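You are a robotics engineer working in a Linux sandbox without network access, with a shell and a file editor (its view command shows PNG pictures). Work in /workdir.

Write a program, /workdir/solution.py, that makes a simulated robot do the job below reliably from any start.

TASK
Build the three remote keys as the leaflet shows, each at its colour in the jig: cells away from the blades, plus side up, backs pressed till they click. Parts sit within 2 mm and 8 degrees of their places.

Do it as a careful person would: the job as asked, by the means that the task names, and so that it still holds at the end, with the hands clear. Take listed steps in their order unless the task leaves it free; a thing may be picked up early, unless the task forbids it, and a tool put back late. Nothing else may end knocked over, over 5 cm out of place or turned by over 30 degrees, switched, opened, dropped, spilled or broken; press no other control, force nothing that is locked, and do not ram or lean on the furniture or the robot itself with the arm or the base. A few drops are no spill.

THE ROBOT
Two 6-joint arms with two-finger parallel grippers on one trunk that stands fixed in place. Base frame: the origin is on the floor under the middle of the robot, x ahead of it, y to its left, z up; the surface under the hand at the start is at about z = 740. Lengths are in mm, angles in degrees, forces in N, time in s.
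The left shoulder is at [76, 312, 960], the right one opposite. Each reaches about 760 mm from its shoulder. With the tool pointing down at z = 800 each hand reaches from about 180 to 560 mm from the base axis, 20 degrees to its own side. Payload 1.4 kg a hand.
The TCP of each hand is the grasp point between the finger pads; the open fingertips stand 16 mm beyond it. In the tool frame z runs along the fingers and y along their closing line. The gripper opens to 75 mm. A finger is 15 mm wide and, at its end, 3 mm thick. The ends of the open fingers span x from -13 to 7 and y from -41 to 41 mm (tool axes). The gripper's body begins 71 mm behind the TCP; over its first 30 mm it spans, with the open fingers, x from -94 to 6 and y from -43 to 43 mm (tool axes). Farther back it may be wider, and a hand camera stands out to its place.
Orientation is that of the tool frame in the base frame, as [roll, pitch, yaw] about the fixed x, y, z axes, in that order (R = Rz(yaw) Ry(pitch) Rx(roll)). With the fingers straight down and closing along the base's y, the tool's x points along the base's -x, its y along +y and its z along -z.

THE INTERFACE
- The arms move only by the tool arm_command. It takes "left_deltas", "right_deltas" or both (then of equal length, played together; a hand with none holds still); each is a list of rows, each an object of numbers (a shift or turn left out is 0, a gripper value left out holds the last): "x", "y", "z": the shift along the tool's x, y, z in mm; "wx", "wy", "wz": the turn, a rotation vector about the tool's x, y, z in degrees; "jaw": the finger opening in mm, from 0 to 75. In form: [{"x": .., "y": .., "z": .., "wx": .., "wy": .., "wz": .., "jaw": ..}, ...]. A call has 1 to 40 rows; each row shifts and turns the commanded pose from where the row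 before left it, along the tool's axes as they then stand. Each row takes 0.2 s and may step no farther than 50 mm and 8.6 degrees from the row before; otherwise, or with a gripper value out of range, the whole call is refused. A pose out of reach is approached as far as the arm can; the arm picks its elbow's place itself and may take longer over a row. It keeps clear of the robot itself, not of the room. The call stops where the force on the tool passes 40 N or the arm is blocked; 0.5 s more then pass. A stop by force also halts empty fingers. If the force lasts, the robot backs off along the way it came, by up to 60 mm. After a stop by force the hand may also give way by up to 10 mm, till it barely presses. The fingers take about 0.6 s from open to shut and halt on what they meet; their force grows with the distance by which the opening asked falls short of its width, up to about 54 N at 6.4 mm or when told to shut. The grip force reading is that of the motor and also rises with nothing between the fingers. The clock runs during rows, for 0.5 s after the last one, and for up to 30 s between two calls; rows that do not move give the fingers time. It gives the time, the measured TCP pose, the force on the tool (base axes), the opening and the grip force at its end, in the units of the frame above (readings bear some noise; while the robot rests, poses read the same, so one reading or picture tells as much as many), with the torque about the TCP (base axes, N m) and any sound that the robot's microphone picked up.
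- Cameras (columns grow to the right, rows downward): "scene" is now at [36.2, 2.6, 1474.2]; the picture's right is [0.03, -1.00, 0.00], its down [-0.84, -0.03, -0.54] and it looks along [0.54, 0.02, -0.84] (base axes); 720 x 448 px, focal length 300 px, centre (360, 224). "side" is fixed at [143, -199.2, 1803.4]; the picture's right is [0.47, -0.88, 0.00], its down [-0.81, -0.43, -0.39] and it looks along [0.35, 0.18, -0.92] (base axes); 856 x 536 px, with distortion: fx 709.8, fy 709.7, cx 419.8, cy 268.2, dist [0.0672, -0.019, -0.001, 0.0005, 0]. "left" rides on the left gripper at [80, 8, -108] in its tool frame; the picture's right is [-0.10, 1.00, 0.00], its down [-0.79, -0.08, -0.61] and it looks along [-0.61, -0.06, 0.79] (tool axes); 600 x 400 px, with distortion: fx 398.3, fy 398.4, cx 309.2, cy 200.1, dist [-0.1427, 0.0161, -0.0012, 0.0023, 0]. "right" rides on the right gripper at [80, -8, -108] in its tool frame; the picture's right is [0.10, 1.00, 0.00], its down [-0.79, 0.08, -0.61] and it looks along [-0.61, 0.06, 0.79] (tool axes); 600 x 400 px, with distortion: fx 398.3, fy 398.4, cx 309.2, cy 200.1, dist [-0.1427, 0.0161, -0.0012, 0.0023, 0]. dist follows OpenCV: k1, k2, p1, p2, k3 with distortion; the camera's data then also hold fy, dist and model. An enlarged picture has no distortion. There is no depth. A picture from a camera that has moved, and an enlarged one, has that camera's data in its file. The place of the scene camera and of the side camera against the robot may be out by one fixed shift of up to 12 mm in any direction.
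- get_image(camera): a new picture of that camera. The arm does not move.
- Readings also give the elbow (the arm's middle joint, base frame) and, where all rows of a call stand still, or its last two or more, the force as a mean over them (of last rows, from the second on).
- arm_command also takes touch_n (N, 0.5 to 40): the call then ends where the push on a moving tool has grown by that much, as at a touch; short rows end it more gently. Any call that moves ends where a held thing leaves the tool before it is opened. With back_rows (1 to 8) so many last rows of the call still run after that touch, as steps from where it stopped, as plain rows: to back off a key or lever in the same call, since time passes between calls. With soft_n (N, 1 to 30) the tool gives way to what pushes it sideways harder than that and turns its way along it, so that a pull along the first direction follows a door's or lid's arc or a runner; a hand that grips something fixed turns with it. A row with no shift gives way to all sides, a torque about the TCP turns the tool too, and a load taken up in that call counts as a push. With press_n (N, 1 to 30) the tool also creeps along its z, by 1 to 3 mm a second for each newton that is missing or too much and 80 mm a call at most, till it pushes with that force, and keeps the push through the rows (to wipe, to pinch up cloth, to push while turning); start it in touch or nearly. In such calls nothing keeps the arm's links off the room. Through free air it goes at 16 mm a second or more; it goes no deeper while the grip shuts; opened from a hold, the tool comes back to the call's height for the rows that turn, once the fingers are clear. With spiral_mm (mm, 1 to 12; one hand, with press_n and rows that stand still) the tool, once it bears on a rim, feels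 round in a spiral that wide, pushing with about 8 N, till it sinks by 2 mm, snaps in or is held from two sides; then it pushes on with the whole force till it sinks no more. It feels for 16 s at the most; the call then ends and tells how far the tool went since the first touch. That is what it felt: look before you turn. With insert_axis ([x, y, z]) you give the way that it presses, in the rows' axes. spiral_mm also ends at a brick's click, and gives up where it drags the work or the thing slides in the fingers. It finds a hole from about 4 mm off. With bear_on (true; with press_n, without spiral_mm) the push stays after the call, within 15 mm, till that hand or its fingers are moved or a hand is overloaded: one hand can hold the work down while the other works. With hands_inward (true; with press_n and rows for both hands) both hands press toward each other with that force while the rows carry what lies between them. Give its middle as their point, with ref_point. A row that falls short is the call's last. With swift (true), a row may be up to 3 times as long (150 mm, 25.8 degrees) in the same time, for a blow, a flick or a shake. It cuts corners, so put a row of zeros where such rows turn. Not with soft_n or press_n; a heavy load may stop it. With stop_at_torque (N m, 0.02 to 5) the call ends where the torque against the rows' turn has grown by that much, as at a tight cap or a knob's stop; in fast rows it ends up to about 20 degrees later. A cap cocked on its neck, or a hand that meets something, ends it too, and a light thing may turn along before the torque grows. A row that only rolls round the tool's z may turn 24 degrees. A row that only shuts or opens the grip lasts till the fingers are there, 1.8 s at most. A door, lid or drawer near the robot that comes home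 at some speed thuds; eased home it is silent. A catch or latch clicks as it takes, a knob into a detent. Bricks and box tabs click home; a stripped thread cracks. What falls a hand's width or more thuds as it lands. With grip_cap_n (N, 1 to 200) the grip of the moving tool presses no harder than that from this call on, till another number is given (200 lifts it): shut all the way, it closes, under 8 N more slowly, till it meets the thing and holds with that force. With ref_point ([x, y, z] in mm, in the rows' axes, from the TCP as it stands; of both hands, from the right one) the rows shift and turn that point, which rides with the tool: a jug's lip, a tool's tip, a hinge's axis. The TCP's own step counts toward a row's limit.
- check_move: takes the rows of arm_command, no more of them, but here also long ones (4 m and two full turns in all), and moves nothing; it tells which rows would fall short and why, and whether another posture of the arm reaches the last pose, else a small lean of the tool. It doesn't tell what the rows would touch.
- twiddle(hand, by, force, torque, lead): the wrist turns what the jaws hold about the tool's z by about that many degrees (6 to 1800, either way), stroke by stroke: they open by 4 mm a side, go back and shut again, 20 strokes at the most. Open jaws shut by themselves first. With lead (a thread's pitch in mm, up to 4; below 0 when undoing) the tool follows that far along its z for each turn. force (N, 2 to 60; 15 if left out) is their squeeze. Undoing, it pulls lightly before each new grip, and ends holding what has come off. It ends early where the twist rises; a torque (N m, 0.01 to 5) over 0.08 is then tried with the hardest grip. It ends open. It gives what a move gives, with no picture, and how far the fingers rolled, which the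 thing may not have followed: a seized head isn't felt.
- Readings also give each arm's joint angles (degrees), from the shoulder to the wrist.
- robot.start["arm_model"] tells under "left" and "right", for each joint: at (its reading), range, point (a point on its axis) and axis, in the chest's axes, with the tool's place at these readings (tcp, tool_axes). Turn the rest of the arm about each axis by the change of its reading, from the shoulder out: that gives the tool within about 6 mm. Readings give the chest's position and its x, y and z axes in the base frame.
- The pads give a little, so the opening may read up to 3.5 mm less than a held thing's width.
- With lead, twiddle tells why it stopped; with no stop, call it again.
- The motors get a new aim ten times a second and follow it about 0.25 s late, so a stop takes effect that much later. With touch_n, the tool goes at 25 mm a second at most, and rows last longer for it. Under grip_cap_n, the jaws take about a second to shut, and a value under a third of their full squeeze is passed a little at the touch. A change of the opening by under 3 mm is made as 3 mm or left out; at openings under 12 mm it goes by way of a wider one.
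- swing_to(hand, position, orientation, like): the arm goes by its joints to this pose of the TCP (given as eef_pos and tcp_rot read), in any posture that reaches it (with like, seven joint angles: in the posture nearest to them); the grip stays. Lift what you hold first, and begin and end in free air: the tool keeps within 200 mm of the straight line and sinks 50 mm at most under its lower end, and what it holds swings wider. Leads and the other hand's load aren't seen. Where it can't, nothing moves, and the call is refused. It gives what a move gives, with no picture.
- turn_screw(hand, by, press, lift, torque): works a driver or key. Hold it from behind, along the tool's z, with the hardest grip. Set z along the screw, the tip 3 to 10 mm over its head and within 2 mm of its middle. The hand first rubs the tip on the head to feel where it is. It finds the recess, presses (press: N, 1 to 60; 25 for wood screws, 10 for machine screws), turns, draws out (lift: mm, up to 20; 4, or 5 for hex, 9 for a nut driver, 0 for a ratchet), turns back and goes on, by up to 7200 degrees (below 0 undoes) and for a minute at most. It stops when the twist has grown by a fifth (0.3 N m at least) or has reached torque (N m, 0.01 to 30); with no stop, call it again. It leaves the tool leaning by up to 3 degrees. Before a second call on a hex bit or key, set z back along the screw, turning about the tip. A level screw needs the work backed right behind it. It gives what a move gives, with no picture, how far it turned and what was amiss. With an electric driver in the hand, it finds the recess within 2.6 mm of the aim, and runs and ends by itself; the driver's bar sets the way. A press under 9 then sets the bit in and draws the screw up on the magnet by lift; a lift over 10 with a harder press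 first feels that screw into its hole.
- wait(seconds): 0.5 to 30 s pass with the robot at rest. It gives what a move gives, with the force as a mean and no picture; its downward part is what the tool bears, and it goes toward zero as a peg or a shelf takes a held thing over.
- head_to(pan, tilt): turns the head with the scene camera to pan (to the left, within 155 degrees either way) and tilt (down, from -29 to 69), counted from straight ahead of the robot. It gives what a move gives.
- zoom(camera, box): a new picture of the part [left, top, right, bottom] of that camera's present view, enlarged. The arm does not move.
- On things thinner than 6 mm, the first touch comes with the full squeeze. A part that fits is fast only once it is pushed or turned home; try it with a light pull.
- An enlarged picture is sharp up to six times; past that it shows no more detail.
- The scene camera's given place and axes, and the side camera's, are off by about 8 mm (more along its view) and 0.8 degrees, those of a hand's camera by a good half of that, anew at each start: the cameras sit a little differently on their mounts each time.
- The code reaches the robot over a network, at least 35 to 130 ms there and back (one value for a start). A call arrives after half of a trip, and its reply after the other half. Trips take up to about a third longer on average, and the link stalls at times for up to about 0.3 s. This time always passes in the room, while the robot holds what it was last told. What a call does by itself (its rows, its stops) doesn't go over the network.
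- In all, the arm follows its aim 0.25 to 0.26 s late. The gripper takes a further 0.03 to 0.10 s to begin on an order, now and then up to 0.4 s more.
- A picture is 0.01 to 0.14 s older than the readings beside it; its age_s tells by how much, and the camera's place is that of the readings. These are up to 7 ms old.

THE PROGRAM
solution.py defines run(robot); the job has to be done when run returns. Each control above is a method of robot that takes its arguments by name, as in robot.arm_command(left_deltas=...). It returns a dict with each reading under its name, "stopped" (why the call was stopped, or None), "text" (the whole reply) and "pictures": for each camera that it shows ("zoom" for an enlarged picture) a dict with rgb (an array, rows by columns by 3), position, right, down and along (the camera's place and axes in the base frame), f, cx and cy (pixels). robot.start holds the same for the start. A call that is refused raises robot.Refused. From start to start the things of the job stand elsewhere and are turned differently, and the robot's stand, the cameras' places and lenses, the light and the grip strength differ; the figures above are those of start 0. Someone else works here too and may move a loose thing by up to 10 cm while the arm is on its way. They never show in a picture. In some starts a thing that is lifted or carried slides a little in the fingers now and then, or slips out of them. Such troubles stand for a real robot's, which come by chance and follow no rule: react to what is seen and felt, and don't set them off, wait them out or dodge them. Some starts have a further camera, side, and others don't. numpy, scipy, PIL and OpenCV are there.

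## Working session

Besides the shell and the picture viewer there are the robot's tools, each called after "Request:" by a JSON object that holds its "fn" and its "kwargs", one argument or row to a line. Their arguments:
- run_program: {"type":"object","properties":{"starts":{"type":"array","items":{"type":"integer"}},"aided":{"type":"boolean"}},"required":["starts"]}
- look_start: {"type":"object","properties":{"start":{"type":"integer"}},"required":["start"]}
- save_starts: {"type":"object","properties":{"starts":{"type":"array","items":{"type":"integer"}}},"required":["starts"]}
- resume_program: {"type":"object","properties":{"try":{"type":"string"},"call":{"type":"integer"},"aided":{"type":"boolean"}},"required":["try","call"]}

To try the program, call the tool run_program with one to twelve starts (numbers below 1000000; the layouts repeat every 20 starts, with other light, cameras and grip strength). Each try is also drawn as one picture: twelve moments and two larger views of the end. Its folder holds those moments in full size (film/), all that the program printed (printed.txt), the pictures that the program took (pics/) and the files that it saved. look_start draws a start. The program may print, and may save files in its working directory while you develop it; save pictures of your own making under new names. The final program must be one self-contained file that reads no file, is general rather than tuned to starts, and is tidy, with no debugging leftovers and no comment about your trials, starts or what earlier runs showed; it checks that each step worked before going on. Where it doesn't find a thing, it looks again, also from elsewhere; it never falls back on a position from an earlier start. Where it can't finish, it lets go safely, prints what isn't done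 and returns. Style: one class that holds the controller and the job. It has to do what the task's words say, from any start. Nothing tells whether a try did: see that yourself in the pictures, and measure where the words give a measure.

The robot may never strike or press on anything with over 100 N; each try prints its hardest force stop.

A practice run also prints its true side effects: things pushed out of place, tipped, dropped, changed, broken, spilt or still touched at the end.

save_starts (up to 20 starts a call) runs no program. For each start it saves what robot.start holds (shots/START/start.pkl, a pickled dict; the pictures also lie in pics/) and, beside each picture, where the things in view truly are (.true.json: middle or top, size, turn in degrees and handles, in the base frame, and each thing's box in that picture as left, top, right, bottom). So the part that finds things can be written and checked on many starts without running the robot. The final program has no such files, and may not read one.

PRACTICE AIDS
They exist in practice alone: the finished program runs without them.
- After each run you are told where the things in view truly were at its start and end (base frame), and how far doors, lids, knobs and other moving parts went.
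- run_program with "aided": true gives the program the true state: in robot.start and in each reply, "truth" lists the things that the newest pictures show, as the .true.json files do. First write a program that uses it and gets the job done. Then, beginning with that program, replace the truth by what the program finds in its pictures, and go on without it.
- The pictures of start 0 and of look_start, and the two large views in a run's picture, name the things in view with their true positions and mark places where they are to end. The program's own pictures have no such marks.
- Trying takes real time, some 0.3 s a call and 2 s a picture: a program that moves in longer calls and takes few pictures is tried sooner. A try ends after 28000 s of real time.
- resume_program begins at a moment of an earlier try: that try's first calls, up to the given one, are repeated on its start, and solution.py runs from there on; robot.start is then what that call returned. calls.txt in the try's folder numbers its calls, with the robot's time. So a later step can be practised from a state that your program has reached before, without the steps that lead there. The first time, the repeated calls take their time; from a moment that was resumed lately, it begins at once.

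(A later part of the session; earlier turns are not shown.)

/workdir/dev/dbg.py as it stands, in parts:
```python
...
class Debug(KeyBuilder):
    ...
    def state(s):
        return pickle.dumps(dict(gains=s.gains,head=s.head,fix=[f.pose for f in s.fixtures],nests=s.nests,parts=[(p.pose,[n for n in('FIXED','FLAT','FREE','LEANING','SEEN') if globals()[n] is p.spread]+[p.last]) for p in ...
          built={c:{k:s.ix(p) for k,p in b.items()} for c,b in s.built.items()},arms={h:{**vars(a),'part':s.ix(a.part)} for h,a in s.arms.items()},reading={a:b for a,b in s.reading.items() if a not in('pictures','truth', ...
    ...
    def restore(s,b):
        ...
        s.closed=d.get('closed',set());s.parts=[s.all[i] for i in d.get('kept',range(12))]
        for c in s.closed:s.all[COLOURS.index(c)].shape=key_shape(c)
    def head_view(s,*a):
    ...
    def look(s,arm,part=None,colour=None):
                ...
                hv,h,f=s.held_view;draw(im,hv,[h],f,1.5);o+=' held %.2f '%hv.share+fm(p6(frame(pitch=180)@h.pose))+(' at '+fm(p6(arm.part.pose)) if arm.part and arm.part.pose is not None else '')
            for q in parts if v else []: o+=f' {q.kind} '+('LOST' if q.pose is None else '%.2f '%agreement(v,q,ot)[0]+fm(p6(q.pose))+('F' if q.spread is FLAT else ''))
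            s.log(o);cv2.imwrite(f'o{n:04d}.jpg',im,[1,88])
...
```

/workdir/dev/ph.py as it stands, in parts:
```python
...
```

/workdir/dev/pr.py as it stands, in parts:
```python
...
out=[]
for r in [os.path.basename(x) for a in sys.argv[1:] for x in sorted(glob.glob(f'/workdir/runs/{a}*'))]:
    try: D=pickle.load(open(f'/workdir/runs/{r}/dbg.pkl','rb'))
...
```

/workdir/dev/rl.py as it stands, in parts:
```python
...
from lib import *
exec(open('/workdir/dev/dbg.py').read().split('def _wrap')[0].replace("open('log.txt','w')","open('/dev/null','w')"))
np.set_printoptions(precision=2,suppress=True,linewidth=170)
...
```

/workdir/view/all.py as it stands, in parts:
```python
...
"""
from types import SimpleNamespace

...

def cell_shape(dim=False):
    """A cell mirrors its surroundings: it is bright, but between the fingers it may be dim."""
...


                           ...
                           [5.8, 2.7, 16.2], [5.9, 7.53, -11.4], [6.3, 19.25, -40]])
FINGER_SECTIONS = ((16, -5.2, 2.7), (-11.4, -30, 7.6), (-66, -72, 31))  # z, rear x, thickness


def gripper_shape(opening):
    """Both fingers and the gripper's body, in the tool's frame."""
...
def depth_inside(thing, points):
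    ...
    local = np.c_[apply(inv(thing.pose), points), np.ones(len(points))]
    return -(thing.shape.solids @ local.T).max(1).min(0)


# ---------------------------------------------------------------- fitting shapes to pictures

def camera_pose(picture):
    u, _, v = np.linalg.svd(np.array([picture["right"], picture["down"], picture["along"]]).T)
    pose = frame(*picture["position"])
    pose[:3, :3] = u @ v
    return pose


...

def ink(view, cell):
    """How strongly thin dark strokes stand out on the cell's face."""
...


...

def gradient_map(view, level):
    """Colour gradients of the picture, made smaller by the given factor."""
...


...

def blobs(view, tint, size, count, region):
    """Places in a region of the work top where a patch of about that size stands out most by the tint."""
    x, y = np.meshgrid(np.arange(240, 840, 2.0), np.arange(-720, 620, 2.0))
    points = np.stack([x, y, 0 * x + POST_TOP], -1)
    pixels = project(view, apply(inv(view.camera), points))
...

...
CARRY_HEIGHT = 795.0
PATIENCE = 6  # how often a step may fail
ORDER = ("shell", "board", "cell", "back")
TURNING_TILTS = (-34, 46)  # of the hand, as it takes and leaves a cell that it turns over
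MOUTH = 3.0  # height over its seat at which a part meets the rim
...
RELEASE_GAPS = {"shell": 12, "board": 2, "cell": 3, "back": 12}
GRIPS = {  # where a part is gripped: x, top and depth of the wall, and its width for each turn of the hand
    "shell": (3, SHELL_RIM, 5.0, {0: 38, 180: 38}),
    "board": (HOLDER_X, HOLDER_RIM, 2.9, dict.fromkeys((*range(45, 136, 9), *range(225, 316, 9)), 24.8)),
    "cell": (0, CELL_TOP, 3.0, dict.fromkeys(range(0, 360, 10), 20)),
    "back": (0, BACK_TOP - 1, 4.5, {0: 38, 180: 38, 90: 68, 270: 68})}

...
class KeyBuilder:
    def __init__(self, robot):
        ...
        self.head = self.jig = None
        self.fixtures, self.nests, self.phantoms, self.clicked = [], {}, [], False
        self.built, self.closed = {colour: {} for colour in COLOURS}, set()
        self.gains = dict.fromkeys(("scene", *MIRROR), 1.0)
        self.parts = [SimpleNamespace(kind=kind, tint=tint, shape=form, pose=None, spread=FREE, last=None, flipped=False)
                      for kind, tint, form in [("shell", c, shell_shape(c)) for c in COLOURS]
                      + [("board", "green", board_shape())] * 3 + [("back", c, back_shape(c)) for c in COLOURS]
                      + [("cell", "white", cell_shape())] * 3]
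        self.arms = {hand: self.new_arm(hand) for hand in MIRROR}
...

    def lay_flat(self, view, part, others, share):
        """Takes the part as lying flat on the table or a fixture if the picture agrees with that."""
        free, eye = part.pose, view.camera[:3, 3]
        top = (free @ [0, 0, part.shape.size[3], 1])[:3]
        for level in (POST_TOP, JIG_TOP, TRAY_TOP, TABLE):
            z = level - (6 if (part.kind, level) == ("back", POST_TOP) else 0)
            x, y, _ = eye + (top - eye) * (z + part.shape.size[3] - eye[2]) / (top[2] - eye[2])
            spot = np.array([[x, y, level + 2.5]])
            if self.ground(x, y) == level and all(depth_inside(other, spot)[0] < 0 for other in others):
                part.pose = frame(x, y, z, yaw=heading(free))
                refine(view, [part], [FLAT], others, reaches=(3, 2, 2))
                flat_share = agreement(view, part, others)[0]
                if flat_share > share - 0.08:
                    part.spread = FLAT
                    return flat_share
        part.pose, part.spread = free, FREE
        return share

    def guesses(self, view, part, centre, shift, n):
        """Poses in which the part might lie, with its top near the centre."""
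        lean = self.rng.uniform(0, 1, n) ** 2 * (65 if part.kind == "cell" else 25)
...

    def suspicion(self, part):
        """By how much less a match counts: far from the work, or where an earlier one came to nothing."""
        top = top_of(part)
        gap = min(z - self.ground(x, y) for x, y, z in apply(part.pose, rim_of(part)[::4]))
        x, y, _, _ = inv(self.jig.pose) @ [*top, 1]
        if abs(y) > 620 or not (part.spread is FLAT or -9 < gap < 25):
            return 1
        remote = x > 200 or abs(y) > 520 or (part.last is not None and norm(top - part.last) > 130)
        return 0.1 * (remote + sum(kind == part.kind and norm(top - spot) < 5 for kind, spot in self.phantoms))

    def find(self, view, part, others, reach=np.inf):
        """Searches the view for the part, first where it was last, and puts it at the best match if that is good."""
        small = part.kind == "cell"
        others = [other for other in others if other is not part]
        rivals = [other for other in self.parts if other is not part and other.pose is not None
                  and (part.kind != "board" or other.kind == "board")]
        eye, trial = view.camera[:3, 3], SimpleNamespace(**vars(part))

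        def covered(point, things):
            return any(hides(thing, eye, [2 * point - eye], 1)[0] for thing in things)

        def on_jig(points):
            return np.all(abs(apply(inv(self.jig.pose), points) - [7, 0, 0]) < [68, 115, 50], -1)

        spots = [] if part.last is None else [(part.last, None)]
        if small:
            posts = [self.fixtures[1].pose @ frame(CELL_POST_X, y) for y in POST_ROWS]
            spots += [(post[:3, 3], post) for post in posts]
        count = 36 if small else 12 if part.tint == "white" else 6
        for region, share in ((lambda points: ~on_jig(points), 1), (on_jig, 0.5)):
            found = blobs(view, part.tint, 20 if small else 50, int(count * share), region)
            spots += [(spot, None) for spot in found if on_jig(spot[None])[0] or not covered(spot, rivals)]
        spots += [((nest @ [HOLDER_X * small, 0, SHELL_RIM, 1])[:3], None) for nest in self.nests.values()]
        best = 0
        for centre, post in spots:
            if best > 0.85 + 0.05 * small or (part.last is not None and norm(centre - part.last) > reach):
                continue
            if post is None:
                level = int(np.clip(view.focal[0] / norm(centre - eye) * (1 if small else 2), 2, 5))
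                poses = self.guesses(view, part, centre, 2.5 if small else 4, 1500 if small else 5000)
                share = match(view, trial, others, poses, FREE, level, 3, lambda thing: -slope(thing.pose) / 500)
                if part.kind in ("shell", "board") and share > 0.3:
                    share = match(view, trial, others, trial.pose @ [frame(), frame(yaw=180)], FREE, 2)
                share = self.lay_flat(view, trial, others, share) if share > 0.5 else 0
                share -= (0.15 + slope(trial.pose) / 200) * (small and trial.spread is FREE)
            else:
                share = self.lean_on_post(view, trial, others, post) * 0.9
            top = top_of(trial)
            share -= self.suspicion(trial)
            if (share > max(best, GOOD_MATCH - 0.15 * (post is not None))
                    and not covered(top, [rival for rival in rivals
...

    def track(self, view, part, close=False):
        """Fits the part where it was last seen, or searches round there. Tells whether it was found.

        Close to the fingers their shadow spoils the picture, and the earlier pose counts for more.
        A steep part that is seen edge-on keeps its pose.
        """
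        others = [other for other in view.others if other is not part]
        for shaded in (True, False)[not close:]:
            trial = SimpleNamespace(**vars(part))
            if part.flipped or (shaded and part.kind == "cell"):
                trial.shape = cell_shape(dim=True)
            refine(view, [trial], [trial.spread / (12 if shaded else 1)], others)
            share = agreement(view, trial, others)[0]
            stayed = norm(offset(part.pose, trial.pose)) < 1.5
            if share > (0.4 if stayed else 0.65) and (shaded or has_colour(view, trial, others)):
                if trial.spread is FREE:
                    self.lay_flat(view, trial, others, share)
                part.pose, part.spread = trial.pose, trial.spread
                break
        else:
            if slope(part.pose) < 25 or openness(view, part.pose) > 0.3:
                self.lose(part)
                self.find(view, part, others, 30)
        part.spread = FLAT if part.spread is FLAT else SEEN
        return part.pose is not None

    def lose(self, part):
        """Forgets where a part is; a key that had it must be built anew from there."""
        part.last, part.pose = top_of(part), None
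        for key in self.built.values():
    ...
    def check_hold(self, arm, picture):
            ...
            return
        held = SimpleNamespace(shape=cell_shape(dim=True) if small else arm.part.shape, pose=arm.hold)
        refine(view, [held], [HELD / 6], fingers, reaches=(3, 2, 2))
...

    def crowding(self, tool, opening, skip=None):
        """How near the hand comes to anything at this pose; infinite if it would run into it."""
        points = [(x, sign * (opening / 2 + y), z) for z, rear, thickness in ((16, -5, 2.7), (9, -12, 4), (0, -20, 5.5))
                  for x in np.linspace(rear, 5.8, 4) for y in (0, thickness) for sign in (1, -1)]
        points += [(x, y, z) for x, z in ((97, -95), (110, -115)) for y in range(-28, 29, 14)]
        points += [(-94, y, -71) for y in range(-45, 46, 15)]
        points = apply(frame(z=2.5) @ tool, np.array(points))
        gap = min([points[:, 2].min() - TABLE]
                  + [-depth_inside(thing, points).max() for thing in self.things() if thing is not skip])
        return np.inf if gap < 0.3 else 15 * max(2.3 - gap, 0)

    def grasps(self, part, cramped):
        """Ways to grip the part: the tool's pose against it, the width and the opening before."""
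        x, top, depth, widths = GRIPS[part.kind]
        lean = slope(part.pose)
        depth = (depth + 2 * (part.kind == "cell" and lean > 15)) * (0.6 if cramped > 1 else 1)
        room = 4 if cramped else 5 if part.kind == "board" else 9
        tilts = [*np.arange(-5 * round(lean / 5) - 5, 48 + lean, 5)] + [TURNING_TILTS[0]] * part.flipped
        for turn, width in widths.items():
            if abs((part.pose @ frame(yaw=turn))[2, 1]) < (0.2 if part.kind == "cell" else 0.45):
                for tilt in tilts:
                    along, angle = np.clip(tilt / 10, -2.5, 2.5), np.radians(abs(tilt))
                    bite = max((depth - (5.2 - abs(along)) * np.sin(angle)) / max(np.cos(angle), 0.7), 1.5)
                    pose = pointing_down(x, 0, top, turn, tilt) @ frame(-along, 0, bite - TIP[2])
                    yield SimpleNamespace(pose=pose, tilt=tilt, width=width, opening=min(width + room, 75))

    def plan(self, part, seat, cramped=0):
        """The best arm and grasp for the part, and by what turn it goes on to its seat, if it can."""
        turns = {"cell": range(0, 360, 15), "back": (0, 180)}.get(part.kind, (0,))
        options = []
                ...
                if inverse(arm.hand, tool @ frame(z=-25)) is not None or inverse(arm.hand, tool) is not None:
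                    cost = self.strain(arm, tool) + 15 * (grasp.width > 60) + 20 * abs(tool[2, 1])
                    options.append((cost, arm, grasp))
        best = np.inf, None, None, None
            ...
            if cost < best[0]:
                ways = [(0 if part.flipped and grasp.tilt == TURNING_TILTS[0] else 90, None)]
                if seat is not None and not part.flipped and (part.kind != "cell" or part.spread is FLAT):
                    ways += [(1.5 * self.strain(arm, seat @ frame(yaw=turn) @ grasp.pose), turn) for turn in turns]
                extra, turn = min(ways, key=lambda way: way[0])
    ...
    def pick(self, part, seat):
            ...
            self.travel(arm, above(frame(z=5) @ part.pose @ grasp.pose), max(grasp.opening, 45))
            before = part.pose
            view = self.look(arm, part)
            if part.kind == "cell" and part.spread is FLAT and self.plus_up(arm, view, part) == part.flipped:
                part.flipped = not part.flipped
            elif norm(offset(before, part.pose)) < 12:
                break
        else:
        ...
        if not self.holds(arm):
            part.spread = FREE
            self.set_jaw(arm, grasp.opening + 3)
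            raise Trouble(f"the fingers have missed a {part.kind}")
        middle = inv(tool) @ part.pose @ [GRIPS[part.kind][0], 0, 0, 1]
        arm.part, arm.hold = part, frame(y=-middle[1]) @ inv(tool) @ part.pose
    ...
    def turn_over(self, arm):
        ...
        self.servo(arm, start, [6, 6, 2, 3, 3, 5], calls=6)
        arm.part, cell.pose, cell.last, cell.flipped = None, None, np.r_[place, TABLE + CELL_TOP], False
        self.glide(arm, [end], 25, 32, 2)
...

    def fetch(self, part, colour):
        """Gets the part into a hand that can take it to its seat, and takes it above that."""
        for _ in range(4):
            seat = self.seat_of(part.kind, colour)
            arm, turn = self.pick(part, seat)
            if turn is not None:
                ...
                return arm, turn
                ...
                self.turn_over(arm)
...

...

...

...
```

View /workdir/view/a.png

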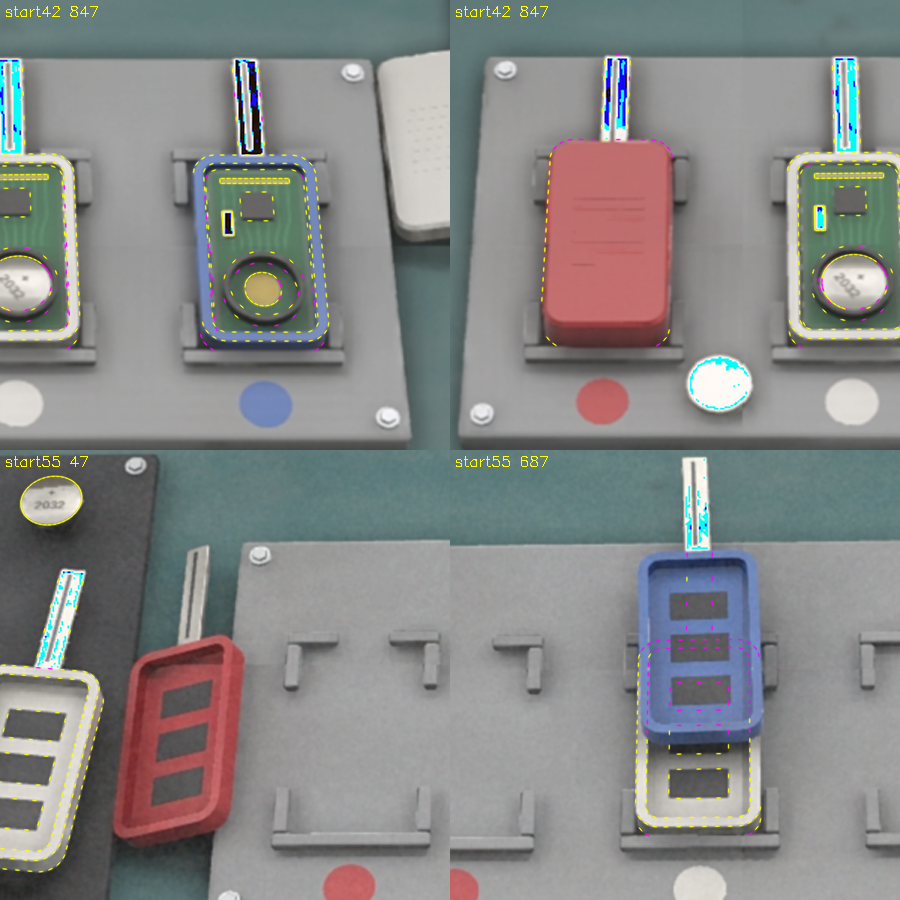

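```bash
cd /workdir/dev; export OMP_NUM_THREADS=1; cat > /tmp/e.py <<'E'
import sys;sys.path.insert(0,'/workdir/dev')
from ed import *
rep(", last=None, flipped=False)",", last=None)")
put('cell_shape','''
def cell_shape(radius, dim=False):
    """A cell mirrors its surroundings: it is bright, but under the hand it may be dim."""
    edges = circle(radius, CELL_TOP, "white", step=1.6, either=dim)
    if dim:
        edges += circle(10, 0.2, "white", rule=NEAR_SIDE, either=True)
    face = circle(7, CELL_TOP, "white") + circle(3.5, CELL_TOP, "white")
    return shape(edges, [prism(19, 19, 9.5, 0, CELL_TOP)], (20, 20, 10, CELL_TOP), face, (0, 0, CELL_TOP))


def blade_shape():
    edges = outline(38.3, 8.2, 0, 5.2, "white", (54.9, 0), either=True, step=2)
    return shape(edges, [prism(68, 38, 7.4, 0.9, SHELL_RIM)])
''')
rep('''    return -(thing.shape.solids @ local.T).max(1).min(0)
''','''    return -(thing.shape.solids @ local.T).max(1).min(0)


BLADE = blade_shape()
PLUS_UP, DIM_PLUS_UP = cell_shape(10), cell_shape(10, dim=True)
MINUS_UP, DIM_MINUS_UP = cell_shape(9.6), cell_shape(9.6, dim=True)


def dim_shape(part):
    return DIM_PLUS_UP if part.shape is PLUS_UP else DIM_MINUS_UP if part.shape is MINUS_UP else part.shape
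''')
rep('[("cell", "white", cell_shape())]','[("cell", "white", PLUS_UP)]')
rep("shape=cell_shape(dim=True) if small else arm.part.shape","shape=dim_shape(arm.part)")
rep('''def gradient_map(view''','''def blade_vote(view, shell, others):
    """Above 0 where the picture shows the blade at the shell's front end, below 0 where at its rear end."""
    ends = [agreement(view, SimpleNamespace(shape=BLADE, pose=shell.pose @ frame(yaw=yaw)), others, 1.5)
            for yaw in (0, 180)]
    return np.subtract(*[(share - 0.5) * count * (share > 0) for share, count in ends])


def gradient_map(view''')
put('lay_flat','''
    def lay_flat(self, view, part, others, share):
        """Takes the part as lying flat on the table or a fixture if the picture agrees with that."""
        eye, top, yaw = view.camera[:3, 3], top_of(part), heading(part.pose)
        best, part.spread = share - 0.08, FREE
        for level in (POST_TOP, JIG_TOP, TRAY_TOP, TABLE):
            z = level - (6 if (part.kind, level) == ("back", POST_TOP) else 0)
            x, y, _ = eye + (top - eye) * (z + part.shape.size[3] - eye[2]) / (top[2] - eye[2])
            spot = np.array([[x, y, level + 2.5]])
            if self.ground(x, y) == level and all(depth_inside(other, spot)[0] < 0 for other in others):
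                for form in (PLUS_UP, MINUS_UP) if part.kind == "cell" else (part.shape,):
                    flat = SimpleNamespace(shape=form, pose=frame(x, y, z, yaw=yaw))
                    refine(view, [flat], [FLAT], others, reaches=(3, 2, 2))
                    flat_share = agreement(view, flat, others)[0]
                    if flat_share > best + 0.1 * (part.spread is FLAT):
                        best, part.shape, part.pose, part.spread = flat_share, form, flat.pose, FLAT
                if part.spread is FLAT:
                    return best
        return share
''')
put('suspicion','''
    def suspicion(self, part):
        """By how much less a match counts: far from the work, or where an earlier one came to nothing."""
        top = top_of(part)
        gap = min(z - self.ground(x, y) for x, y, z in apply(part.pose, rim_of(part)[::4]))
        x, y, _, _ = inv(self.jig.pose) @ [*top, 1]
        if abs(y) > 540 or x > 290 or gap > 25 or top[2] < self.ground(*top[:2]) - 7:
            return 1
        remote = x > 200 or abs(y) > 470 or (part.last is not None and norm(top - part.last) > 130)
        return 0.1 * (remote + sum(kind == part.kind and norm(top - spot) < 5 for kind, spot in self.phantoms))
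''')
put('find','''
    def find(self, view, part, others, reach=np.inf):
        """Searches the view for the part, first where it was last, and puts it at the best match if that is good."""
        small, eye = part.kind == "cell", view.camera[:3, 3]
        others = [other for other in others if other is not part]
        rivals = [other for other in self.parts if other is not part and other.pose is not None
                  and other.tint == part.tint]

        def covered(point, things):
            return any(hides(thing, eye, [2 * point - eye], 1)[0] for thing in things)

        def mistaken(top):
            """Whether the match is really that of a known part of the same colour."""
            return covered(top, [rival for rival in rivals if top_of(rival)[2] > top[2] - 3 + 6 * small
                                 if rival.kind != part.kind]) or any(
                rival.kind == part.kind and norm((top_of(rival) - top)[:2]) < 12 for rival in rivals)

        def on_jig(points):
            return np.all(abs(apply(inv(self.jig.pose), points) - [7, 0, 0]) < [68, 115, 50], -1)

        spots = [] if part.last is None else [(part.last, None)]
        if small:
            posts = [self.fixtures[1].pose @ frame(CELL_POST_X, y) for y in POST_ROWS]
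            spots += [(post[:3, 3], post) for post in posts]
        count = 36 if small else 12 if part.tint == "white" else 6
        for region, share in ((lambda points: ~on_jig(points), 1), (on_jig, 0.5)):
            found = blobs(view, part.tint, 20 if small else 50, int(count * share), region)
            spots += [(spot, None) for spot in found if on_jig(spot[None])[0] or not covered(spot, rivals)]
        spots += [((nest @ [HOLDER_X * small, 0, SHELL_RIM, 1])[:3], None) for nest in self.nests.values()]
        best = 0
        for centre, post in spots:
            if best > 0.85 + 0.05 * small or (part.last is not None and norm(centre - part.last) > reach):
                continue
            trial = SimpleNamespace(**vars(part))
            if post is None:
                level = int(np.clip(view.focal[0] / norm(centre - eye) * (1 if small else 2), 2, 5))
                poses = self.guesses(view, part, centre, 2.5 if small else 4, 1500 if small else 5000)
                share = match(view, trial, others, poses, FREE, level, 3, lambda thing: -slope(thing.pose) / 500)
                if part.kind in ("shell", "board") and share > 0.3:
                    share = match(view, trial, others, trial.pose @ [frame(), frame(yaw=180)], FREE, 2, 2,
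                                  lambda thing: part.kind == "shell" and blade_vote(view, thing, others) / 200)
                share = self.lay_flat(view, trial, others, share) if share > 0.5 - 0.15 * small else 0
                share -= (0.15 + slope(trial.pose) / 200) * (small and trial.spread is FREE)
            else:
                share = self.lean_on_post(view, trial, others, post) * 0.9
            share -= self.suspicion(trial)
            if (share > max(best, GOOD_MATCH - 0.15 * (post is not None)) and not mistaken(top_of(trial))
                    and agreement(view, trial, others)[1] > 0.25 * len(part.shape.edges)
                    and has_colour(view, trial, others)):
                best, part.shape, part.pose, part.spread = share, trial.shape, trial.pose, trial.spread
        return best
''')
put('track','''
    def track(self, view, part, close=False):
        """Fits the part where it was last seen, or searches round there. Tells whether it was found.

        Close to the fingers their shadow spoils the picture, and the earlier pose counts for more.
        A steep part that is seen edge-on keeps its pose.
        """
        others = [other for other in view.others if other is not part]
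        ways = ([(dim_shape(part), part.spread / 12)] * bool(close) + [(part.shape, part.spread)]
                + [(DIM_MINUS_UP, part.spread)] * (part.shape is MINUS_UP))
        for form, spread in ways:
            trial = SimpleNamespace(**{**vars(part), "shape": form})
            refine(view, [trial], [spread], others)
            share = agreement(view, trial, others)[0]
            stayed = norm(offset(part.pose, trial.pose)) < 1.5
            if share > (0.4 if stayed else 0.65) and (spread is not part.spread or has_colour(view, trial, others)):
                part.pose = trial.pose
                if part.spread is FREE:
                    self.lay_flat(view, part, others, share)
                if part.kind == "shell" and blade_vote(view, part, others) < -12:
                    part.pose = part.pose @ frame(yaw=180)
                break
        else:
            if slope(part.pose) < 25 or openness(view, part.pose) > 0.3:
                self.lose(part)
                self.find(view, part, others, 30)
        part.spread = FLAT if part.spread is FLAT else SEEN
        return part.pose is not None
''')
put('plus_up','''
    def upper_side(self, arm, view, cell):
        """Tells the cell's plus side from its blank minus side by the print, in an enlarged picture."""
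        middle, half = project(view, apply(inv(view.camera), top_of(cell)))[0], view.size / 9
        middle = np.clip(middle, half, view.size - half)
        picture = self.robot.zoom(camera=arm.hand, box=np.r_[middle - half, middle + half].tolist())["pictures"]["zoom"]
        close = make_view(picture, view.camera, self.gains[arm.hand])
        self.log("INK %.3f o%.2f" % (ink(close, cell), openness(close, cell.pose)), [t["tilt"] for t in sorted(self.robot.truth or [], key=lambda t: norm(t["centre"] - cell.pose[:3, 3]) if "cell" in t["name"] else 1e9)[:1]]); self.zooms[self.robot.n] = picture, view.camera, self.gains[arm.hand], cell.pose  #D
        return PLUS_UP if ink(close, cell) > 0.05 else MINUS_UP
''')
rep('''            if part.kind == "cell" and part.spread is FLAT and self.plus_up(arm, view, part) == part.flipped:
                part.flipped = not part.flipped
            elif norm(offset(before, part.pose)) < 12:
                break''','''            if part.kind == "cell" and slope(part.pose) < 25:
                part.shape = self.upper_side(arm, view, part)
            if part.shape is not form:
                part.spread = FREE
                self.look(arm, part)
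            elif norm(offset(before, part.pose)) < 12:
                break''')
rep("            before = part.pose\n            view =","            before, form = part.pose, part.shape\n            view =")
rep('''GRIPS = {  # where a part is gripped: x, top and depth of the wall, and its width for each turn of the hand
    "shell": (3, SHELL_RIM, 5.0, {0: 38, 180: 38}),
    "board": (HOLDER_X, HOLDER_RIM, 2.9, dict.fromkeys((*range(45, 136, 9), *range(225, 316, 9)), 24.8)),
    "cell": (0, CELL_TOP, 3.0, dict.fromkeys(range(0, 360, 10), 20)),
    "back": (0, BACK_TOP - 1, 4.5, {0: 38, 180: 38, 90: 68, 270: 68})}''','''GRIPS = {  # x, top, depth and width of what is gripped, the turns of the hand, and whether the part can be fitted so
    "shell": [(3, SHELL_RIM, 5.0, 38, (0, 180), True), (46, 5.2, 3.5, 8.2, (0, 180), False)],
    "board": [(HOLDER_X, HOLDER_RIM, 2.9, 24.8, (*range(45, 136, 9), *range(225, 316, 9)), True),
              (HOLDER_X, HOLDER_RIM, 2.9, 24.8, (-20, 0, 20, 160, 180, 200), False)],
    "cell": [(0, CELL_TOP, 3.0, 20, range(0, 360, 10), True)],
    "back": [(0, BACK_TOP - 1, 4.5, 38, (0, 180), True), (0, BACK_TOP - 1, 4.5, 68, (90, 270), True)]}''')
rep("TURNING_TILTS = (-34, 46)","TURNING_TILTS = (-29, 47)")
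put('crowding','''
    def crowding(self, tool, opening, skip=None):
        """How near the hand comes to anything at this pose; infinite if it would run into it."""
        points = [(x, sign * (opening / 2 + y), z) for z, rear, thickness in FINGER_ROOM
                  for x in np.linspace(rear, 5.8, 4) for y in (0, thickness) for sign in (1, -1)]
        points += [(x, y, z) for x, z, side in HAND_ROOM for y in range(-side, side + 1, 14)]
        points = apply(frame(z=2.5) @ tool, np.array(points))
        gap = min([points[:, 2].min() - TABLE]
                  + [-depth_inside(thing, points).max() for thing in self.things() if thing is not skip])
        return np.inf if gap < 0.3 else 15 * max(2.3 - gap, 0)
''')
rep('''# z, rear x, thickness
''','''# z, rear x, thickness
FINGER_ROOM = ((16, -5, 2.7), (9, -12, 4), (0, -20, 5.5), (-10, -33, 8), (-24, -46, 13), (-40, -62, 19))
HAND_ROOM = ((97, -95, 28), (110, -115, 28), (-96, -60, 84))  # x, z and half width of the camera's and the body's edges
''')
put('grasps','''
    def grasps(self, part, cramped):
        """Ways to grip the part, and whether it can then go on to its seat (a cell with minus up: be turned over)."""
        lean, small = slope(part.pose), part.kind == "cell"
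        room = 4 if cramped else 5 if part.kind == "board" else 9
        tilts = [*np.arange(-5 * round(lean / 5) - 5, 48 + lean, 5)]
        tilts += [TURNING_TILTS[0]] * (part.shape is MINUS_UP and self.ground(*part.pose[:2, 3]) == TABLE)
        for x, top, depth, width, turns, direct in GRIPS[part.kind]:
            depth = (depth + 2 * (small and lean > 15)) * (0.6 if cramped > 1 else 1)
            direct = direct and (part.spread is FLAT or not small)
            for turn, tilt in product(turns, tilts):
                if abs((part.pose @ frame(yaw=turn))[2, 1]) < (0.2 if small else 0.45):
                    along, angle = np.clip(tilt / 10, -2.5, 2.5), np.radians(abs(tilt))
                    bite = max((depth - (5.2 - abs(along)) * np.sin(angle)) / max(np.cos(angle), 0.7), 1.5)
                    pose = pointing_down(x, 0, top, turn, tilt) @ frame(-along, 0, bite - TIP[2])
                    yield SimpleNamespace(pose=pose, x=x, width=width, opening=min(max(width + room, 13), 75),
                                          direct=direct and (part.shape is not MINUS_UP or tilt == TURNING_TILTS[0]))
''')
rep('''                ways = [(0 if part.flipped and grasp.tilt == TURNING_TILTS[0] else 90, None)]
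                if seat is not None and not part.flipped and (part.kind != "cell" or part.spread is FLAT):
''','''                ways = [(90, None)]
                if seat is not None and grasp.direct and part.shape is MINUS_UP:
                    ways = [(0, 0)]
                elif seat is not None and grasp.direct:
''')
rep('''                    cost = self.strain(arm, tool) + 15 * (grasp.width > 60) + 20 * abs(tool[2, 1])
''','''                    cost = (self.strain(arm, tool) + 15 * (grasp.width > 60) + 40 * (grasp.width < 10)
                            + 20 * abs(tool[2, 1]) + 20 * sum(norm(offset(tool, miss)) < 25 for miss in self.misses))
''')
rep("self.fixtures, self.nests, self.phantoms, self.clicked = [], {}, [], False","self.fixtures, self.nests, self.phantoms, self.misses, self.clicked = [], {}, [], [], False")
rep('''            part.spread = FREE
            self.set_jaw(arm, grasp.opening + 3)''','''            part.spread = FREE
            self.misses.append(tool)
            self.set_jaw(arm, grasp.opening + 3)''')
rep("[GRIPS[part.kind][0], 0, 0, 1]","[grasp.x, 0, 0, 1]")
rep("from types import","from itertools import product\nfrom types import")
rep("arm.part, cell.pose, cell.last, cell.flipped = None, None, np.r_[place, TABLE + CELL_TOP], False","arm.part, cell.shape, cell.pose, cell.last = None, PLUS_UP, None, np.r_[place, TABLE + CELL_TOP]")
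put('fetch','''
    def fetch(self, part, colour):
        """Gets the part into a hand that can take it to its seat, and takes it above that."""
        for _ in range(5):
            seat = self.seat_of(part.kind, colour)
            arm, turn = self.pick(part, seat)
            if turn is None:
                self.set_down(arm, seat)
            elif part.shape is MINUS_UP:
                self.turn_over(arm)
            else:
                self.travel(arm, above(frame(z=10) @ seat @ frame(yaw=turn) @ inv(arm.hold), CARRY_HEIGHT + 5))
                return arm, turn
        raise Trouble(f"no grasp takes a {part.kind} to its place")
''')
rep("500 + part.pose[0, 3]) + 0.3 * distance","500 + abs(part.pose[0, 3] - 380)) + 0.3 * distance")
rep('''        self.rub(arm, self.touch(arm, spot), way)
        self.push(arm, [0, 0, 0])
        self.lose(part)
''','''        self.lose(part)
        self.phantoms.append((part.kind, part.last))
        self.rub(arm, self.touch(arm, spot), way)
        self.push(arm, [0, 0, 0])
''')
E
python3 /tmp/e.py; cat > bv.py <<'E'
# blade votes of shells in stored looks
from rl import *
import os
for r in [os.path.basename(x) for a in sys.argv[1:] for x in sorted(glob.glob(f'/workdir/runs/{a}*'))]:
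    o=[]
    for n,L in dbg(r)['looks'].items():
        if L['parts'] and L['parts'][0]<3 or (L['colour'] and n<230 and pickle.loads(L['state'])['arms'][L['hand']]['part'] is None):
            k,arm,pic,P=at(r,n);p=P[0] if P else k.all[COLOURS.index(L['colour'])]
            v=make_view(pic,L['tool']@arm.mount,k.gains[arm.hand]);ot=[t for t in k.things() if t is not p]+[k.gripper(arm,L['tool'])]
            refine(v,[p],[p.spread],ot);o.append((round(blade_vote(v,p,ot)),n))
    print(r,sorted(o)[:4],np.median([x[0] for x in o]))
E
python3 - <<'E'
s=open('/workdir/dev/dbg.py').read()
s=s.replace("closed=s.closed,kept","minus=[p.shape is MINUS_UP for p in s.all],closed=s.closed,kept").replace("        for c in s.closed:s.all","        for p,m in zip(s.all,d.get('minus',[])):p.shape=MINUS_UP if m else p.shape\n        for c in s.closed:s.all").replace("+('F' if q.spread is FLAT else '')","+'F'*(q.spread is FLAT)+'-'*(q.shape is MINUS_UP)")
open('/workdir/dev/dbg.py','w').write(s)
E
python3 bv.py 031 032 029
```

```text
031_start28 [(20, 83), (20, 85), (21, 55), (21, 79)] 30.0
031_start32 [(13, 26), (17, 19), (18, 21), (21, 50)] 28.0
031_start33 [(26, 19), (27, 50), (27, 113), (27, 115)] 29.0
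031_start34 [(20, 71), (22, 19), (22, 120), (22, 122)] 27.0
031_start36 [(25, 134), (26, 19), (27, 21), (27, 203)] 29.0
031_start38 [(17, 86), (21, 50), (21, 82), (25, 19)] 27.5
031_start39 [(21, 55), (21, 58), (21, 62), (24, 53)] 26.0
032_start41 [(-42, 178), (-35, 166), (-34, 164), (-32, 218)] 27.0
032_start42 [(20, 60), (21, 28), (21, 55), (21, 119)] 28.5
032_start45 [(20, 21), (20, 23), (20, 63), (21, 65)] 26.0
032_start55 [(19, 672), (20, 662), (21, 258), (21, 660)] 26.0
029_start0 [(20, 65), (24, 61), (25, 19), (26, 21)] 28.0
029_start10 [(20, 28), (20, 77), (20, 79), (20, 88)] 23.5
029_start23 [(22, 171), (24, 226), (26, 56), (27, 204)] 31.0
029_start27 [(17, 886), (20, 27), (20, 71), (20, 888)] 28.0
029_start31 [(18, 85), (19, 45), (19, 73), (19, 75)] 25.0
029_start6 [(21, 84), (25, 172), (26, 53), (26, 129)] 30.0
```

```bash
cd /workdir/dev; export OMP_NUM_THREADS=1; cat > /tmp/e.py <<'E'
import sys;sys.path.insert(0,'/workdir/dev')
from ed import *
rep('''        if level and share > GOOD_MATCH and np.all(abs(self.misfit(flat, colour)) < [LEEWAY[part.kind]] * 3 + [3]):
            part.pose, part.spread = flat.pose, FLAT
            return True
        if free_share > GOOD_MATCH:
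            part.pose, part.spread = free.pose, SEEN
        else:
            self.look(arm, part)
        return False
''','''        sits = level and share > GOOD_MATCH and np.all(abs(self.misfit(flat, colour)) < [LEEWAY[part.kind]] * 3 + [3])
        if sits or free_share > GOOD_MATCH:
            part.pose, part.spread = (flat.pose, FLAT) if sits else (free.pose, SEEN)
        else:
            view = self.look(arm, part)
        if part.kind == "cell" and slope(part.pose) < 25:
            part.shape = self.upper_side(arm, view, part)
        if part.kind == "shell" and blade_vote(view, part, others) < -12:
            part.pose = part.pose @ frame(yaw=180)
        return sits and self.at_seat(part, colour)
''')
rep("        return np.all(abs(self.misfit(part, colour)) < [6, 6, 6, 6])","        return part.shape is not MINUS_UP and np.all(abs(self.misfit(part, colour)) < 6)")
rep("PATIENCE = 6 ","PATIENCE = 8 ")
E
python3 /tmp/e.py; cat > hf.py <<'E'
# hf.py RUN:n ... : redo the survey on a stored head view, compare with the truth
from rl import *
NM={'shell':'key shell','board':'circuit board','cell':'coin cell','back':'key back'}
import os
A=[]
for a in sys.argv[1:]:
    if ':' in a: A.append((a.split(':')[0],int(a.split(':')[1])))
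    else: A+=[(os.path.basename(x),n) for x in sorted(glob.glob(f'/workdir/runs/{a}*')) for n in dbg(os.path.basename(x))['heads']]
for r,n in A:
    D=dbg(r);n=min(D['heads'],key=lambda m:abs(m-n));H=D['heads'][n]
    if H['state'] is None: continue
    k=KeyBuilder(NS(start=pickle.loads(H['state'])['reading']));Debug.restore(k,H['state'])
    lost=[p for p in k.parts if p.pose is None]
    if not lost: continue
    v=NS(**H['view'],image=cv2.imread(f'{rundir(r)}/h{n:04d}.png')[:,:,::-1].astype(np.float32),gradients={});v.camera=k.head
    k.park=lambda a:None;k.head_view=lambda:v;t0=time.time();k.survey()
    def mid(p): return (p.pose@[20*(p.kind=='shell'),0,p.shape.size[3]/2,1])[:3]
    def tr(p,d=0): return min([t for t in H['truth'] if t['name']==NM[p.kind]],key=lambda t:norm(t['centre']-mid(p)-d),default={'centre':np.zeros(3),'tilt':0})
    d=np.median([tr(p)['centre']-mid(p) for p in k.parts if p.pose is not None],0)
    for p in lost: print(r,n,p.kind,p.tint,'NONE' if p.pose is None else f"{fm(tr(p,d)['centre']-mid(p)-d)} s{slope(p.pose):.0f}/{tr(p,d)['tilt']} {'F'*(p.spread is FLAT)}{'-'*(p.shape is MINUS_UP)} {agreement(v,p,k.things())[0]:.2f}",'%.0fs'%(time.time()-t0),flush=True)
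E
python3 hf.py 032_start41 032_start42 032_start45 032_start55:47 032_start55:626 032_start55:687 > /tmp/o1 & python3 ph.py 5 6 10 11 12 19 3 7; wait; cat /tmp/o1
```

```text
5 real min 0.92 cells [0.96 0.9  0.88]  backw 0.78 [-52.  -2.  -9.] s20
6 real min 0.88 cells [0.94 1.   0.6 ]  backw 0.72 [-51.  -9.  -8.] s19
10 real min 0.87 cells [0.99 0.98 1.  ]  backw 0.72 [-59.   3.  -5.] s30
11 real min 0.70 cells [0.99 0.99 0.99] 
12 real min 0.85 cells [1.   1.   0.89] 
19 real min 0.92 cells [0.99 1.   0.88]  backw 0.71 [-52.   4. -10.] s21
3 real min 0.91 cells [0.99 1.   0.89] 
7 real min 0.87 cells [1.   0.99 0.99]  backw 0.73 [-52.   3.  -7.] s20
032_start41 82 shell white [1.0 0.4 -0.2] s0/0 F 0.98 0s
032_start41 158 shell blue [-0.0 1.0 -0.2] s0/0 F 0.97 0s
032_start41 253 board green NONE 1s
032_start41 341 board green [-1.0 0.0 0.1] s0/0 F 0.86 0s
032_start41 512 cell white [1.3 0.4 -0.0] s0/0 F 0.99 0s
032_start41 699 cell white [0.3 0.5 0.2] s0/180 F- 1.00 0s
032_start41 889 back blue [-0.5 -0.6 -0.3] s0/0 F 0.95 0s
032_start42 77 shell white [-1.0 -0.3 0.4] s15/16  0.97 2s
032_start42 115 shell white [-1.4 -0.3 1.1] s15/16  0.97 2s
032_start42 268 board green [0.9 -0.2 0.1] s0/0 F 0.80 1s
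032_start42 421 cell white [-0.7 0.4 0.0] s0/0 F 1.00 0s
032_start42 515 cell white [-0.1 0.0 0.2] s0/0 F 0.75 2s
032_start42 588 cell white [-0.1 -0.3 0.2] s0/180 F- 0.96 1s
032_start42 603 cell white [-0.1 -0.3 0.2] s0/180 F- 0.97 0s
032_start42 677 cell white [-0.1 -0.3 0.2] s0/180 F- 0.97 0s
032_start42 691 cell white [-0.1 -0.4 0.2] s0/180 F- 0.97 0s
032_start42 712 cell white [-0.2 -0.3 0.2] s0/180 F- 0.97 0s
032_start42 745 back red [-4.2 0.6 5.7] s5/6  0.97 0s
032_start42 745 cell white [-0.0 -0.5 -0.0] s0/180 F- 0.96 0s
032_start42 815 back white [-1.4 0.5 3.9] s7/18  0.65 2s
032_start42 815 cell white [-0.1 -0.7 0.0] s0/180 F- 0.96 2s
032_start42 847 back white [4.4 -1.3 -5.5] s12/12  0.95 0s
032_start42 847 cell white [-0.2 -0.4 0.4] s0/180 F- 0.96 0s
032_start42 859 back white NONE 2s
032_start42 859 cell white [-0.2 -0.5 0.2] s0/180 F- 0.97 2s
032_start42 871 cell white [-0.1 -0.7 0.0] s0/180 F- 0.96 0s
032_start42 883 cell white [-0.1 -0.6 0.0] s0/180 F- 0.96 0s
032_start42 895 cell white [-0.1 -0.6 0.0] s0/180 F- 0.96 0s
032_start45 88 shell white [-0.6 -0.1 0.5] s6/6  1.00 2s
032_start45 209 board green [-0.5 -0.2 0.1] s0/0 F 0.88 0s
032_start45 301 board green [1.5 -1.0 -2.0] s18/18  0.94 0s
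032_start45 619 back red NONE 1s
032_start45 705 back white [1.7 -0.8 -3.6] s12/12  1.00 0s
032_start55 47 shell red [-2.0 0.2 -0.1] s23/23  0.99 0s
032_start55 626 shell white [-2.3 -0.3 -0.4] s0/0 F 0.99 0s
032_start55 687 shell blue [-3.2 0.4 2.7] s1/0  0.98 1s
```

```bash
cd /workdir/dev; export OMP_NUM_THREADS=1; cat > /tmp/e.py <<'E'
import sys;sys.path.insert(0,'/workdir/dev')
from ed import *
rep('''def ink(view''','''def stands_out(view, part, others):
    """Whether a white shell or back is brighter than what is round it, unlike a patch of some grey thing."""
    if part.tint != "white" or part.kind == "cell":
        return True
    ring = np.array(outline(80, 50, 13, 4, "white"))[:, :3]
    face, round_it = (colours_at(view, part.pose, points, others).mean(1) for points in (part.shape.face, ring))
    return min(len(face), len(round_it)) > 3 and np.median(face) > 1.12 * np.percentile(round_it, 65)


def ink(view''')
rep('''                    and has_colour(view, trial, others)):
                best, part''','''                    and has_colour(view, trial, others) and stands_out(view, trial, others)):
                best, part''')
E
python3 /tmp/e.py; python3 ph.py 5 6 10 11 12 19 3 7 & python3 ph.py 0 1 2 4 8 9 13 14 15 16 17 18 2>&1 | tail -12; wait; python3 - <<'E'
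from rl import *
for r,n,nm in(('032_start41',253,'board'),('032_start45',619,'back')):
    H=dbg(r)['heads'][n];print([(t['centre'],t['tilt']) for t in H['truth'] if nm in t['name']],[q[1][1] for q in pickle.loads(H['state'])['parts'] if q[0] is None])
E
./lg 032_start41 253 262; ./lg 032_start45 619 630
```

```text
Traceback (most recent call last):
  File "/workdir/dev/ph.py", line 3, in <module>
    L=load('0[01][09]*start'+r);k=KeyBuilder(Stub(L));v=k.head_view();k.find_fixtures(v)
  File "/workdir/dev/lib.py", line 7, in load
    def load(n,f='log.pkl'): return pickle.load(open(sorted(glob.glob(f'/workdir/runs/{n}*/{f}'),key=len)[0],'rb'))
                                                     ~~~~~~~~~~~~~~~~~~~~~~~~~~~~~~~~~~~~~~~~~~~~~~~~~~~~^^^
IndexError: list index out of range
5 real min 0.92 cells [0.96 0.9  0.88]  backw 0.78 [-52.  -2.  -9.] s20
6 real min 0.88 cells [0.94 1.   0.6 ]  backw 0.72 [-51.  -9.  -8.] s19
10 real min 0.87 cells [0.99 0.98 1.  ]  backw 0.72 [-59.   3.  -5.] s30
11 real min 0.70 cells [0.99 0.99 0.99] 
12 real min 0.85 cells [1.   1.   0.89] 
19 real min 0.92 cells [0.99 1.   0.88]  backw 0.71 [-52.   4. -10.] s21
3 real min 0.91 cells [0.99 1.   0.89] 
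7 real min 0.87 cells [1.   0.99 0.99]  backw 0.73 [-52.   3.  -7.] s20
[([512.0, -55.0, 757.0], 8), ([478.0, -259.0, 759.0], 0), ([481.0, -319.0, 759.0], 0)] [array([478.11,  62.79, 760.  ])]
[([524.0, -72.0, 760.0], 16), ([585.0, -140.0, 751.0], 12), ([542.0, -290.0, 754.0], 0)] [array([473.2 ,  42.35, 760.  ])]
253 FIT_PART board red
253 SEARCH board5 False
255 look l cam 0.85/503/1 jump 0.6 0.3
257 look l cam 0.86/632/1 jump 1.2 0.3
257 plan 64 right turn 0 tool [446.7 -255.2 775.9 0 -20.0 45.2] w 24.8 0.4s
257 plan 65 right turn 0 tool [450.8 -314.4 775.9 0 -20.0 43.3] w 24.8 0.4s
257 plan 64 right turn 0 tool [482.2 -50.1 772.0 -4.2 -13.5 64.6] w 24.8 0.7s
257 PICK board3 
257 plan 64 right turn 0 tool [446.7 -255.2 775.9 0 -20.0 45.2] w 24.8 0.4s
260 look r cam 0.80/643/1 jump 1.0 0.1 board 0.78 [463.8 -253.0 755.0 0 0 0.2]F
262 look r cam 0.77/693/1 jump 0.3 0.1 board 0.74 [463.7 -253.2 755.0 0 0 0.2]F
619 FIT_PART back red
619 SEARCH back6 True
621 look l cam 0.80/592/1 jump 0.8 0.3
623 look l cam 0.84/800/1 jump 0.3 0.4
625 look l cam 0.80/680/1 jump 0.6 0.4
628 look r cam 0.86/874/1 jump 2.1 0.7
630 look r cam 0.80/724/1 jump 1.7 0.3
630 plan 109 right turn 0 tool [522.5 -66.9 769.5 -1.1 -35.9 95.0] w 68 0.1s
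630 PICK back6 
630 plan 109 right turn 0 tool [522.5 -66.9 769.5 -1.1 -35.9 95.0] w 68 0.1s
```

```bash
cd /workdir/dev; export OMP_NUM_THREADS=1; cat > /tmp/e.py <<'E'
import sys;sys.path.insert(0,'/workdir/dev')
from ed import *
rep('''    ring = np.array(outline(80, 50, 13, 4, "white"))[:, :3]
    face, round_it = (colours_at(view, part.pose, points, others).mean(1) for points in (part.shape.face, ring))
    return min(len(face), len(round_it)) > 3 and np.median(face) > 1.12 * np.percentile(round_it, 65)
''','''    face = colours_at(view, part.pose, part.shape.face, others).mean(1)
    ring = colours_at(view, part.pose, np.array(outline(80, 50, 13, 4, "white"))[:, :3], []).mean(1)
    return min(len(face), len(ring)) > 3 and np.median(face) > 1.12 * np.percentile(ring, 65)
''')
rep('''def blobs(view, tint, size, count, region):
    """Places in a region of the work top where a patch of about that size stands out most by the tint."""''','''def blobs(view, tint, size, count, region, z):
    """Places in a region, at height z, where a patch of about that size stands out most by the tint."""''')
rep("np.stack([x, y, 0 * x + POST_TOP], -1)","np.stack([x, y, 0 * x + z], -1)")
rep('''        for region, share in ((lambda points: ~on_jig(points), 1), (on_jig, 0.5)):
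            found = blobs(view, part.tint, 20 if small else 50, int(count * share), region)''','''        for region, z in ((lambda points: ~on_jig(points), POST_TOP), (on_jig, JIG_TOP + part.shape.size[3] + 5)):
            found = blobs(view, part.tint, 20 if small else 50, count, region, z)''')
E
python3 /tmp/e.py; python3 ph.py 5 6 10 11 12 19 3 7 & python3 hf.py 032_start41:253 032_start45:619 032_start42:815 032_start42:77 032_start45:88 032_start45:705 032_start42:847 032_start42:515; python3 ph.py 1 2 4 8 9 13 14 15 16 17 18 2>&1 | tail -12; wait; python3 mk.py m4
```

```text
032_start41 253 board green [1.8 -0.4 -1.9] s8/8  0.88 1s
032_start45 619 back red [-0.4 0.1 -0.0] s16/16  0.97 1s
032_start42 815 back white [-1.4 0.5 3.9] s7/18  0.65 2s
032_start42 815 cell white [-0.1 -0.7 0.0] s0/180 F- 0.96 2s
032_start42 77 shell white [0.1 -0.2 -2.0] s15/16  0.97 2s
032_start45 88 shell white [0.1 -0.1 -0.6] s6/6  1.00 2s
032_start45 705 back white [1.7 -0.8 -3.6] s12/12  1.00 0s
032_start42 847 back white [4.4 -1.3 -5.5] s12/12  0.95 0s
032_start42 847 cell white [-0.2 -0.4 0.4] s0/180 F- 0.96 0s
032_start42 515 cell white [-0.1 0.0 0.2] s0/0 F 0.75 2s
5 real min 0.92 cells [0.96 0.9  0.88] 
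1 real min 0.87 cells [0.99 0.98 1.  ] 
Traceback (most recent call last):
  File "/workdir/dev/ph.py", line 3, in <module>
    L=load('0[01][09]*start'+r);k=KeyBuilder(Stub(L));v=k.head_view();k.find_fixtures(v)
  File "/workdir/dev/lib.py", line 7, in load
    def load(n,f='log.pkl'): return pickle.load(open(sorted(glob.glob(f'/workdir/runs/{n}*/{f}'),key=len)[0],'rb'))
                                                     ~~~~~~~~~~~~~~~~~~~~~~~~~~~~~~~~~~~~~~~~~~~~~~~~~~~~^^^
IndexError: list index out of range
6 real min 0.88 cells [0.94 1.   0.6 ] 
10 real min 0.87 cells [0.99 0.98 1.  ] 
11 real min 0.70 cells [1.   0.99 0.97] 
12 real min 0.85 cells [1.   1.   0.89] 
19 real min 0.92 cells [0.99 1.   0.88] 
3 real min 0.91 cells [0.99 1.   0.89]  backw 0.62 [-57.  31.   3.] s17
7 real min 0.87 cells [1.   0.99 0.99]  backw 0.68 [-59.  14.   7.] s20
```

```bash
cd /workdir/dev; export OMP_NUM_THREADS=1; cat > m4.py <<'E'
# turns a cell over again and again
def main(k):
    k.prepare()
    real=k.upper_side
    cell=min([p for p in k.parts if p.kind=='cell' and p.pose is not None],key=lambda p:slope(p.pose))
    G=k.grasps
    def grasps(part,c):
        f=part.shape;part.shape=MINUS_UP;g=list(G(part,c));part.shape=f
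        return [x for x in g if x.direct and k.crowding(part.pose@x.pose,x.opening,part)<99 and min(k.strain(a,part.pose@x.pose) for a in k.arms.values())<99] or [x for x in g if not x.direct]
    k.grasps=grasps
    def once():
        if cell.pose is None: k.search(cell,True)
        arm,_=k.pick(cell,None)
        if k.tool(arm)[2,0]>.35 and slope(cell.pose)<20:k.turn_over(arm)
        else:k.set_down(arm,k.jig.pose)
    for i in range(7):
        if not k.attempt(once):k.attempt(k.recover)
E
python3 mk.py m4
```

```text
(no output)
```

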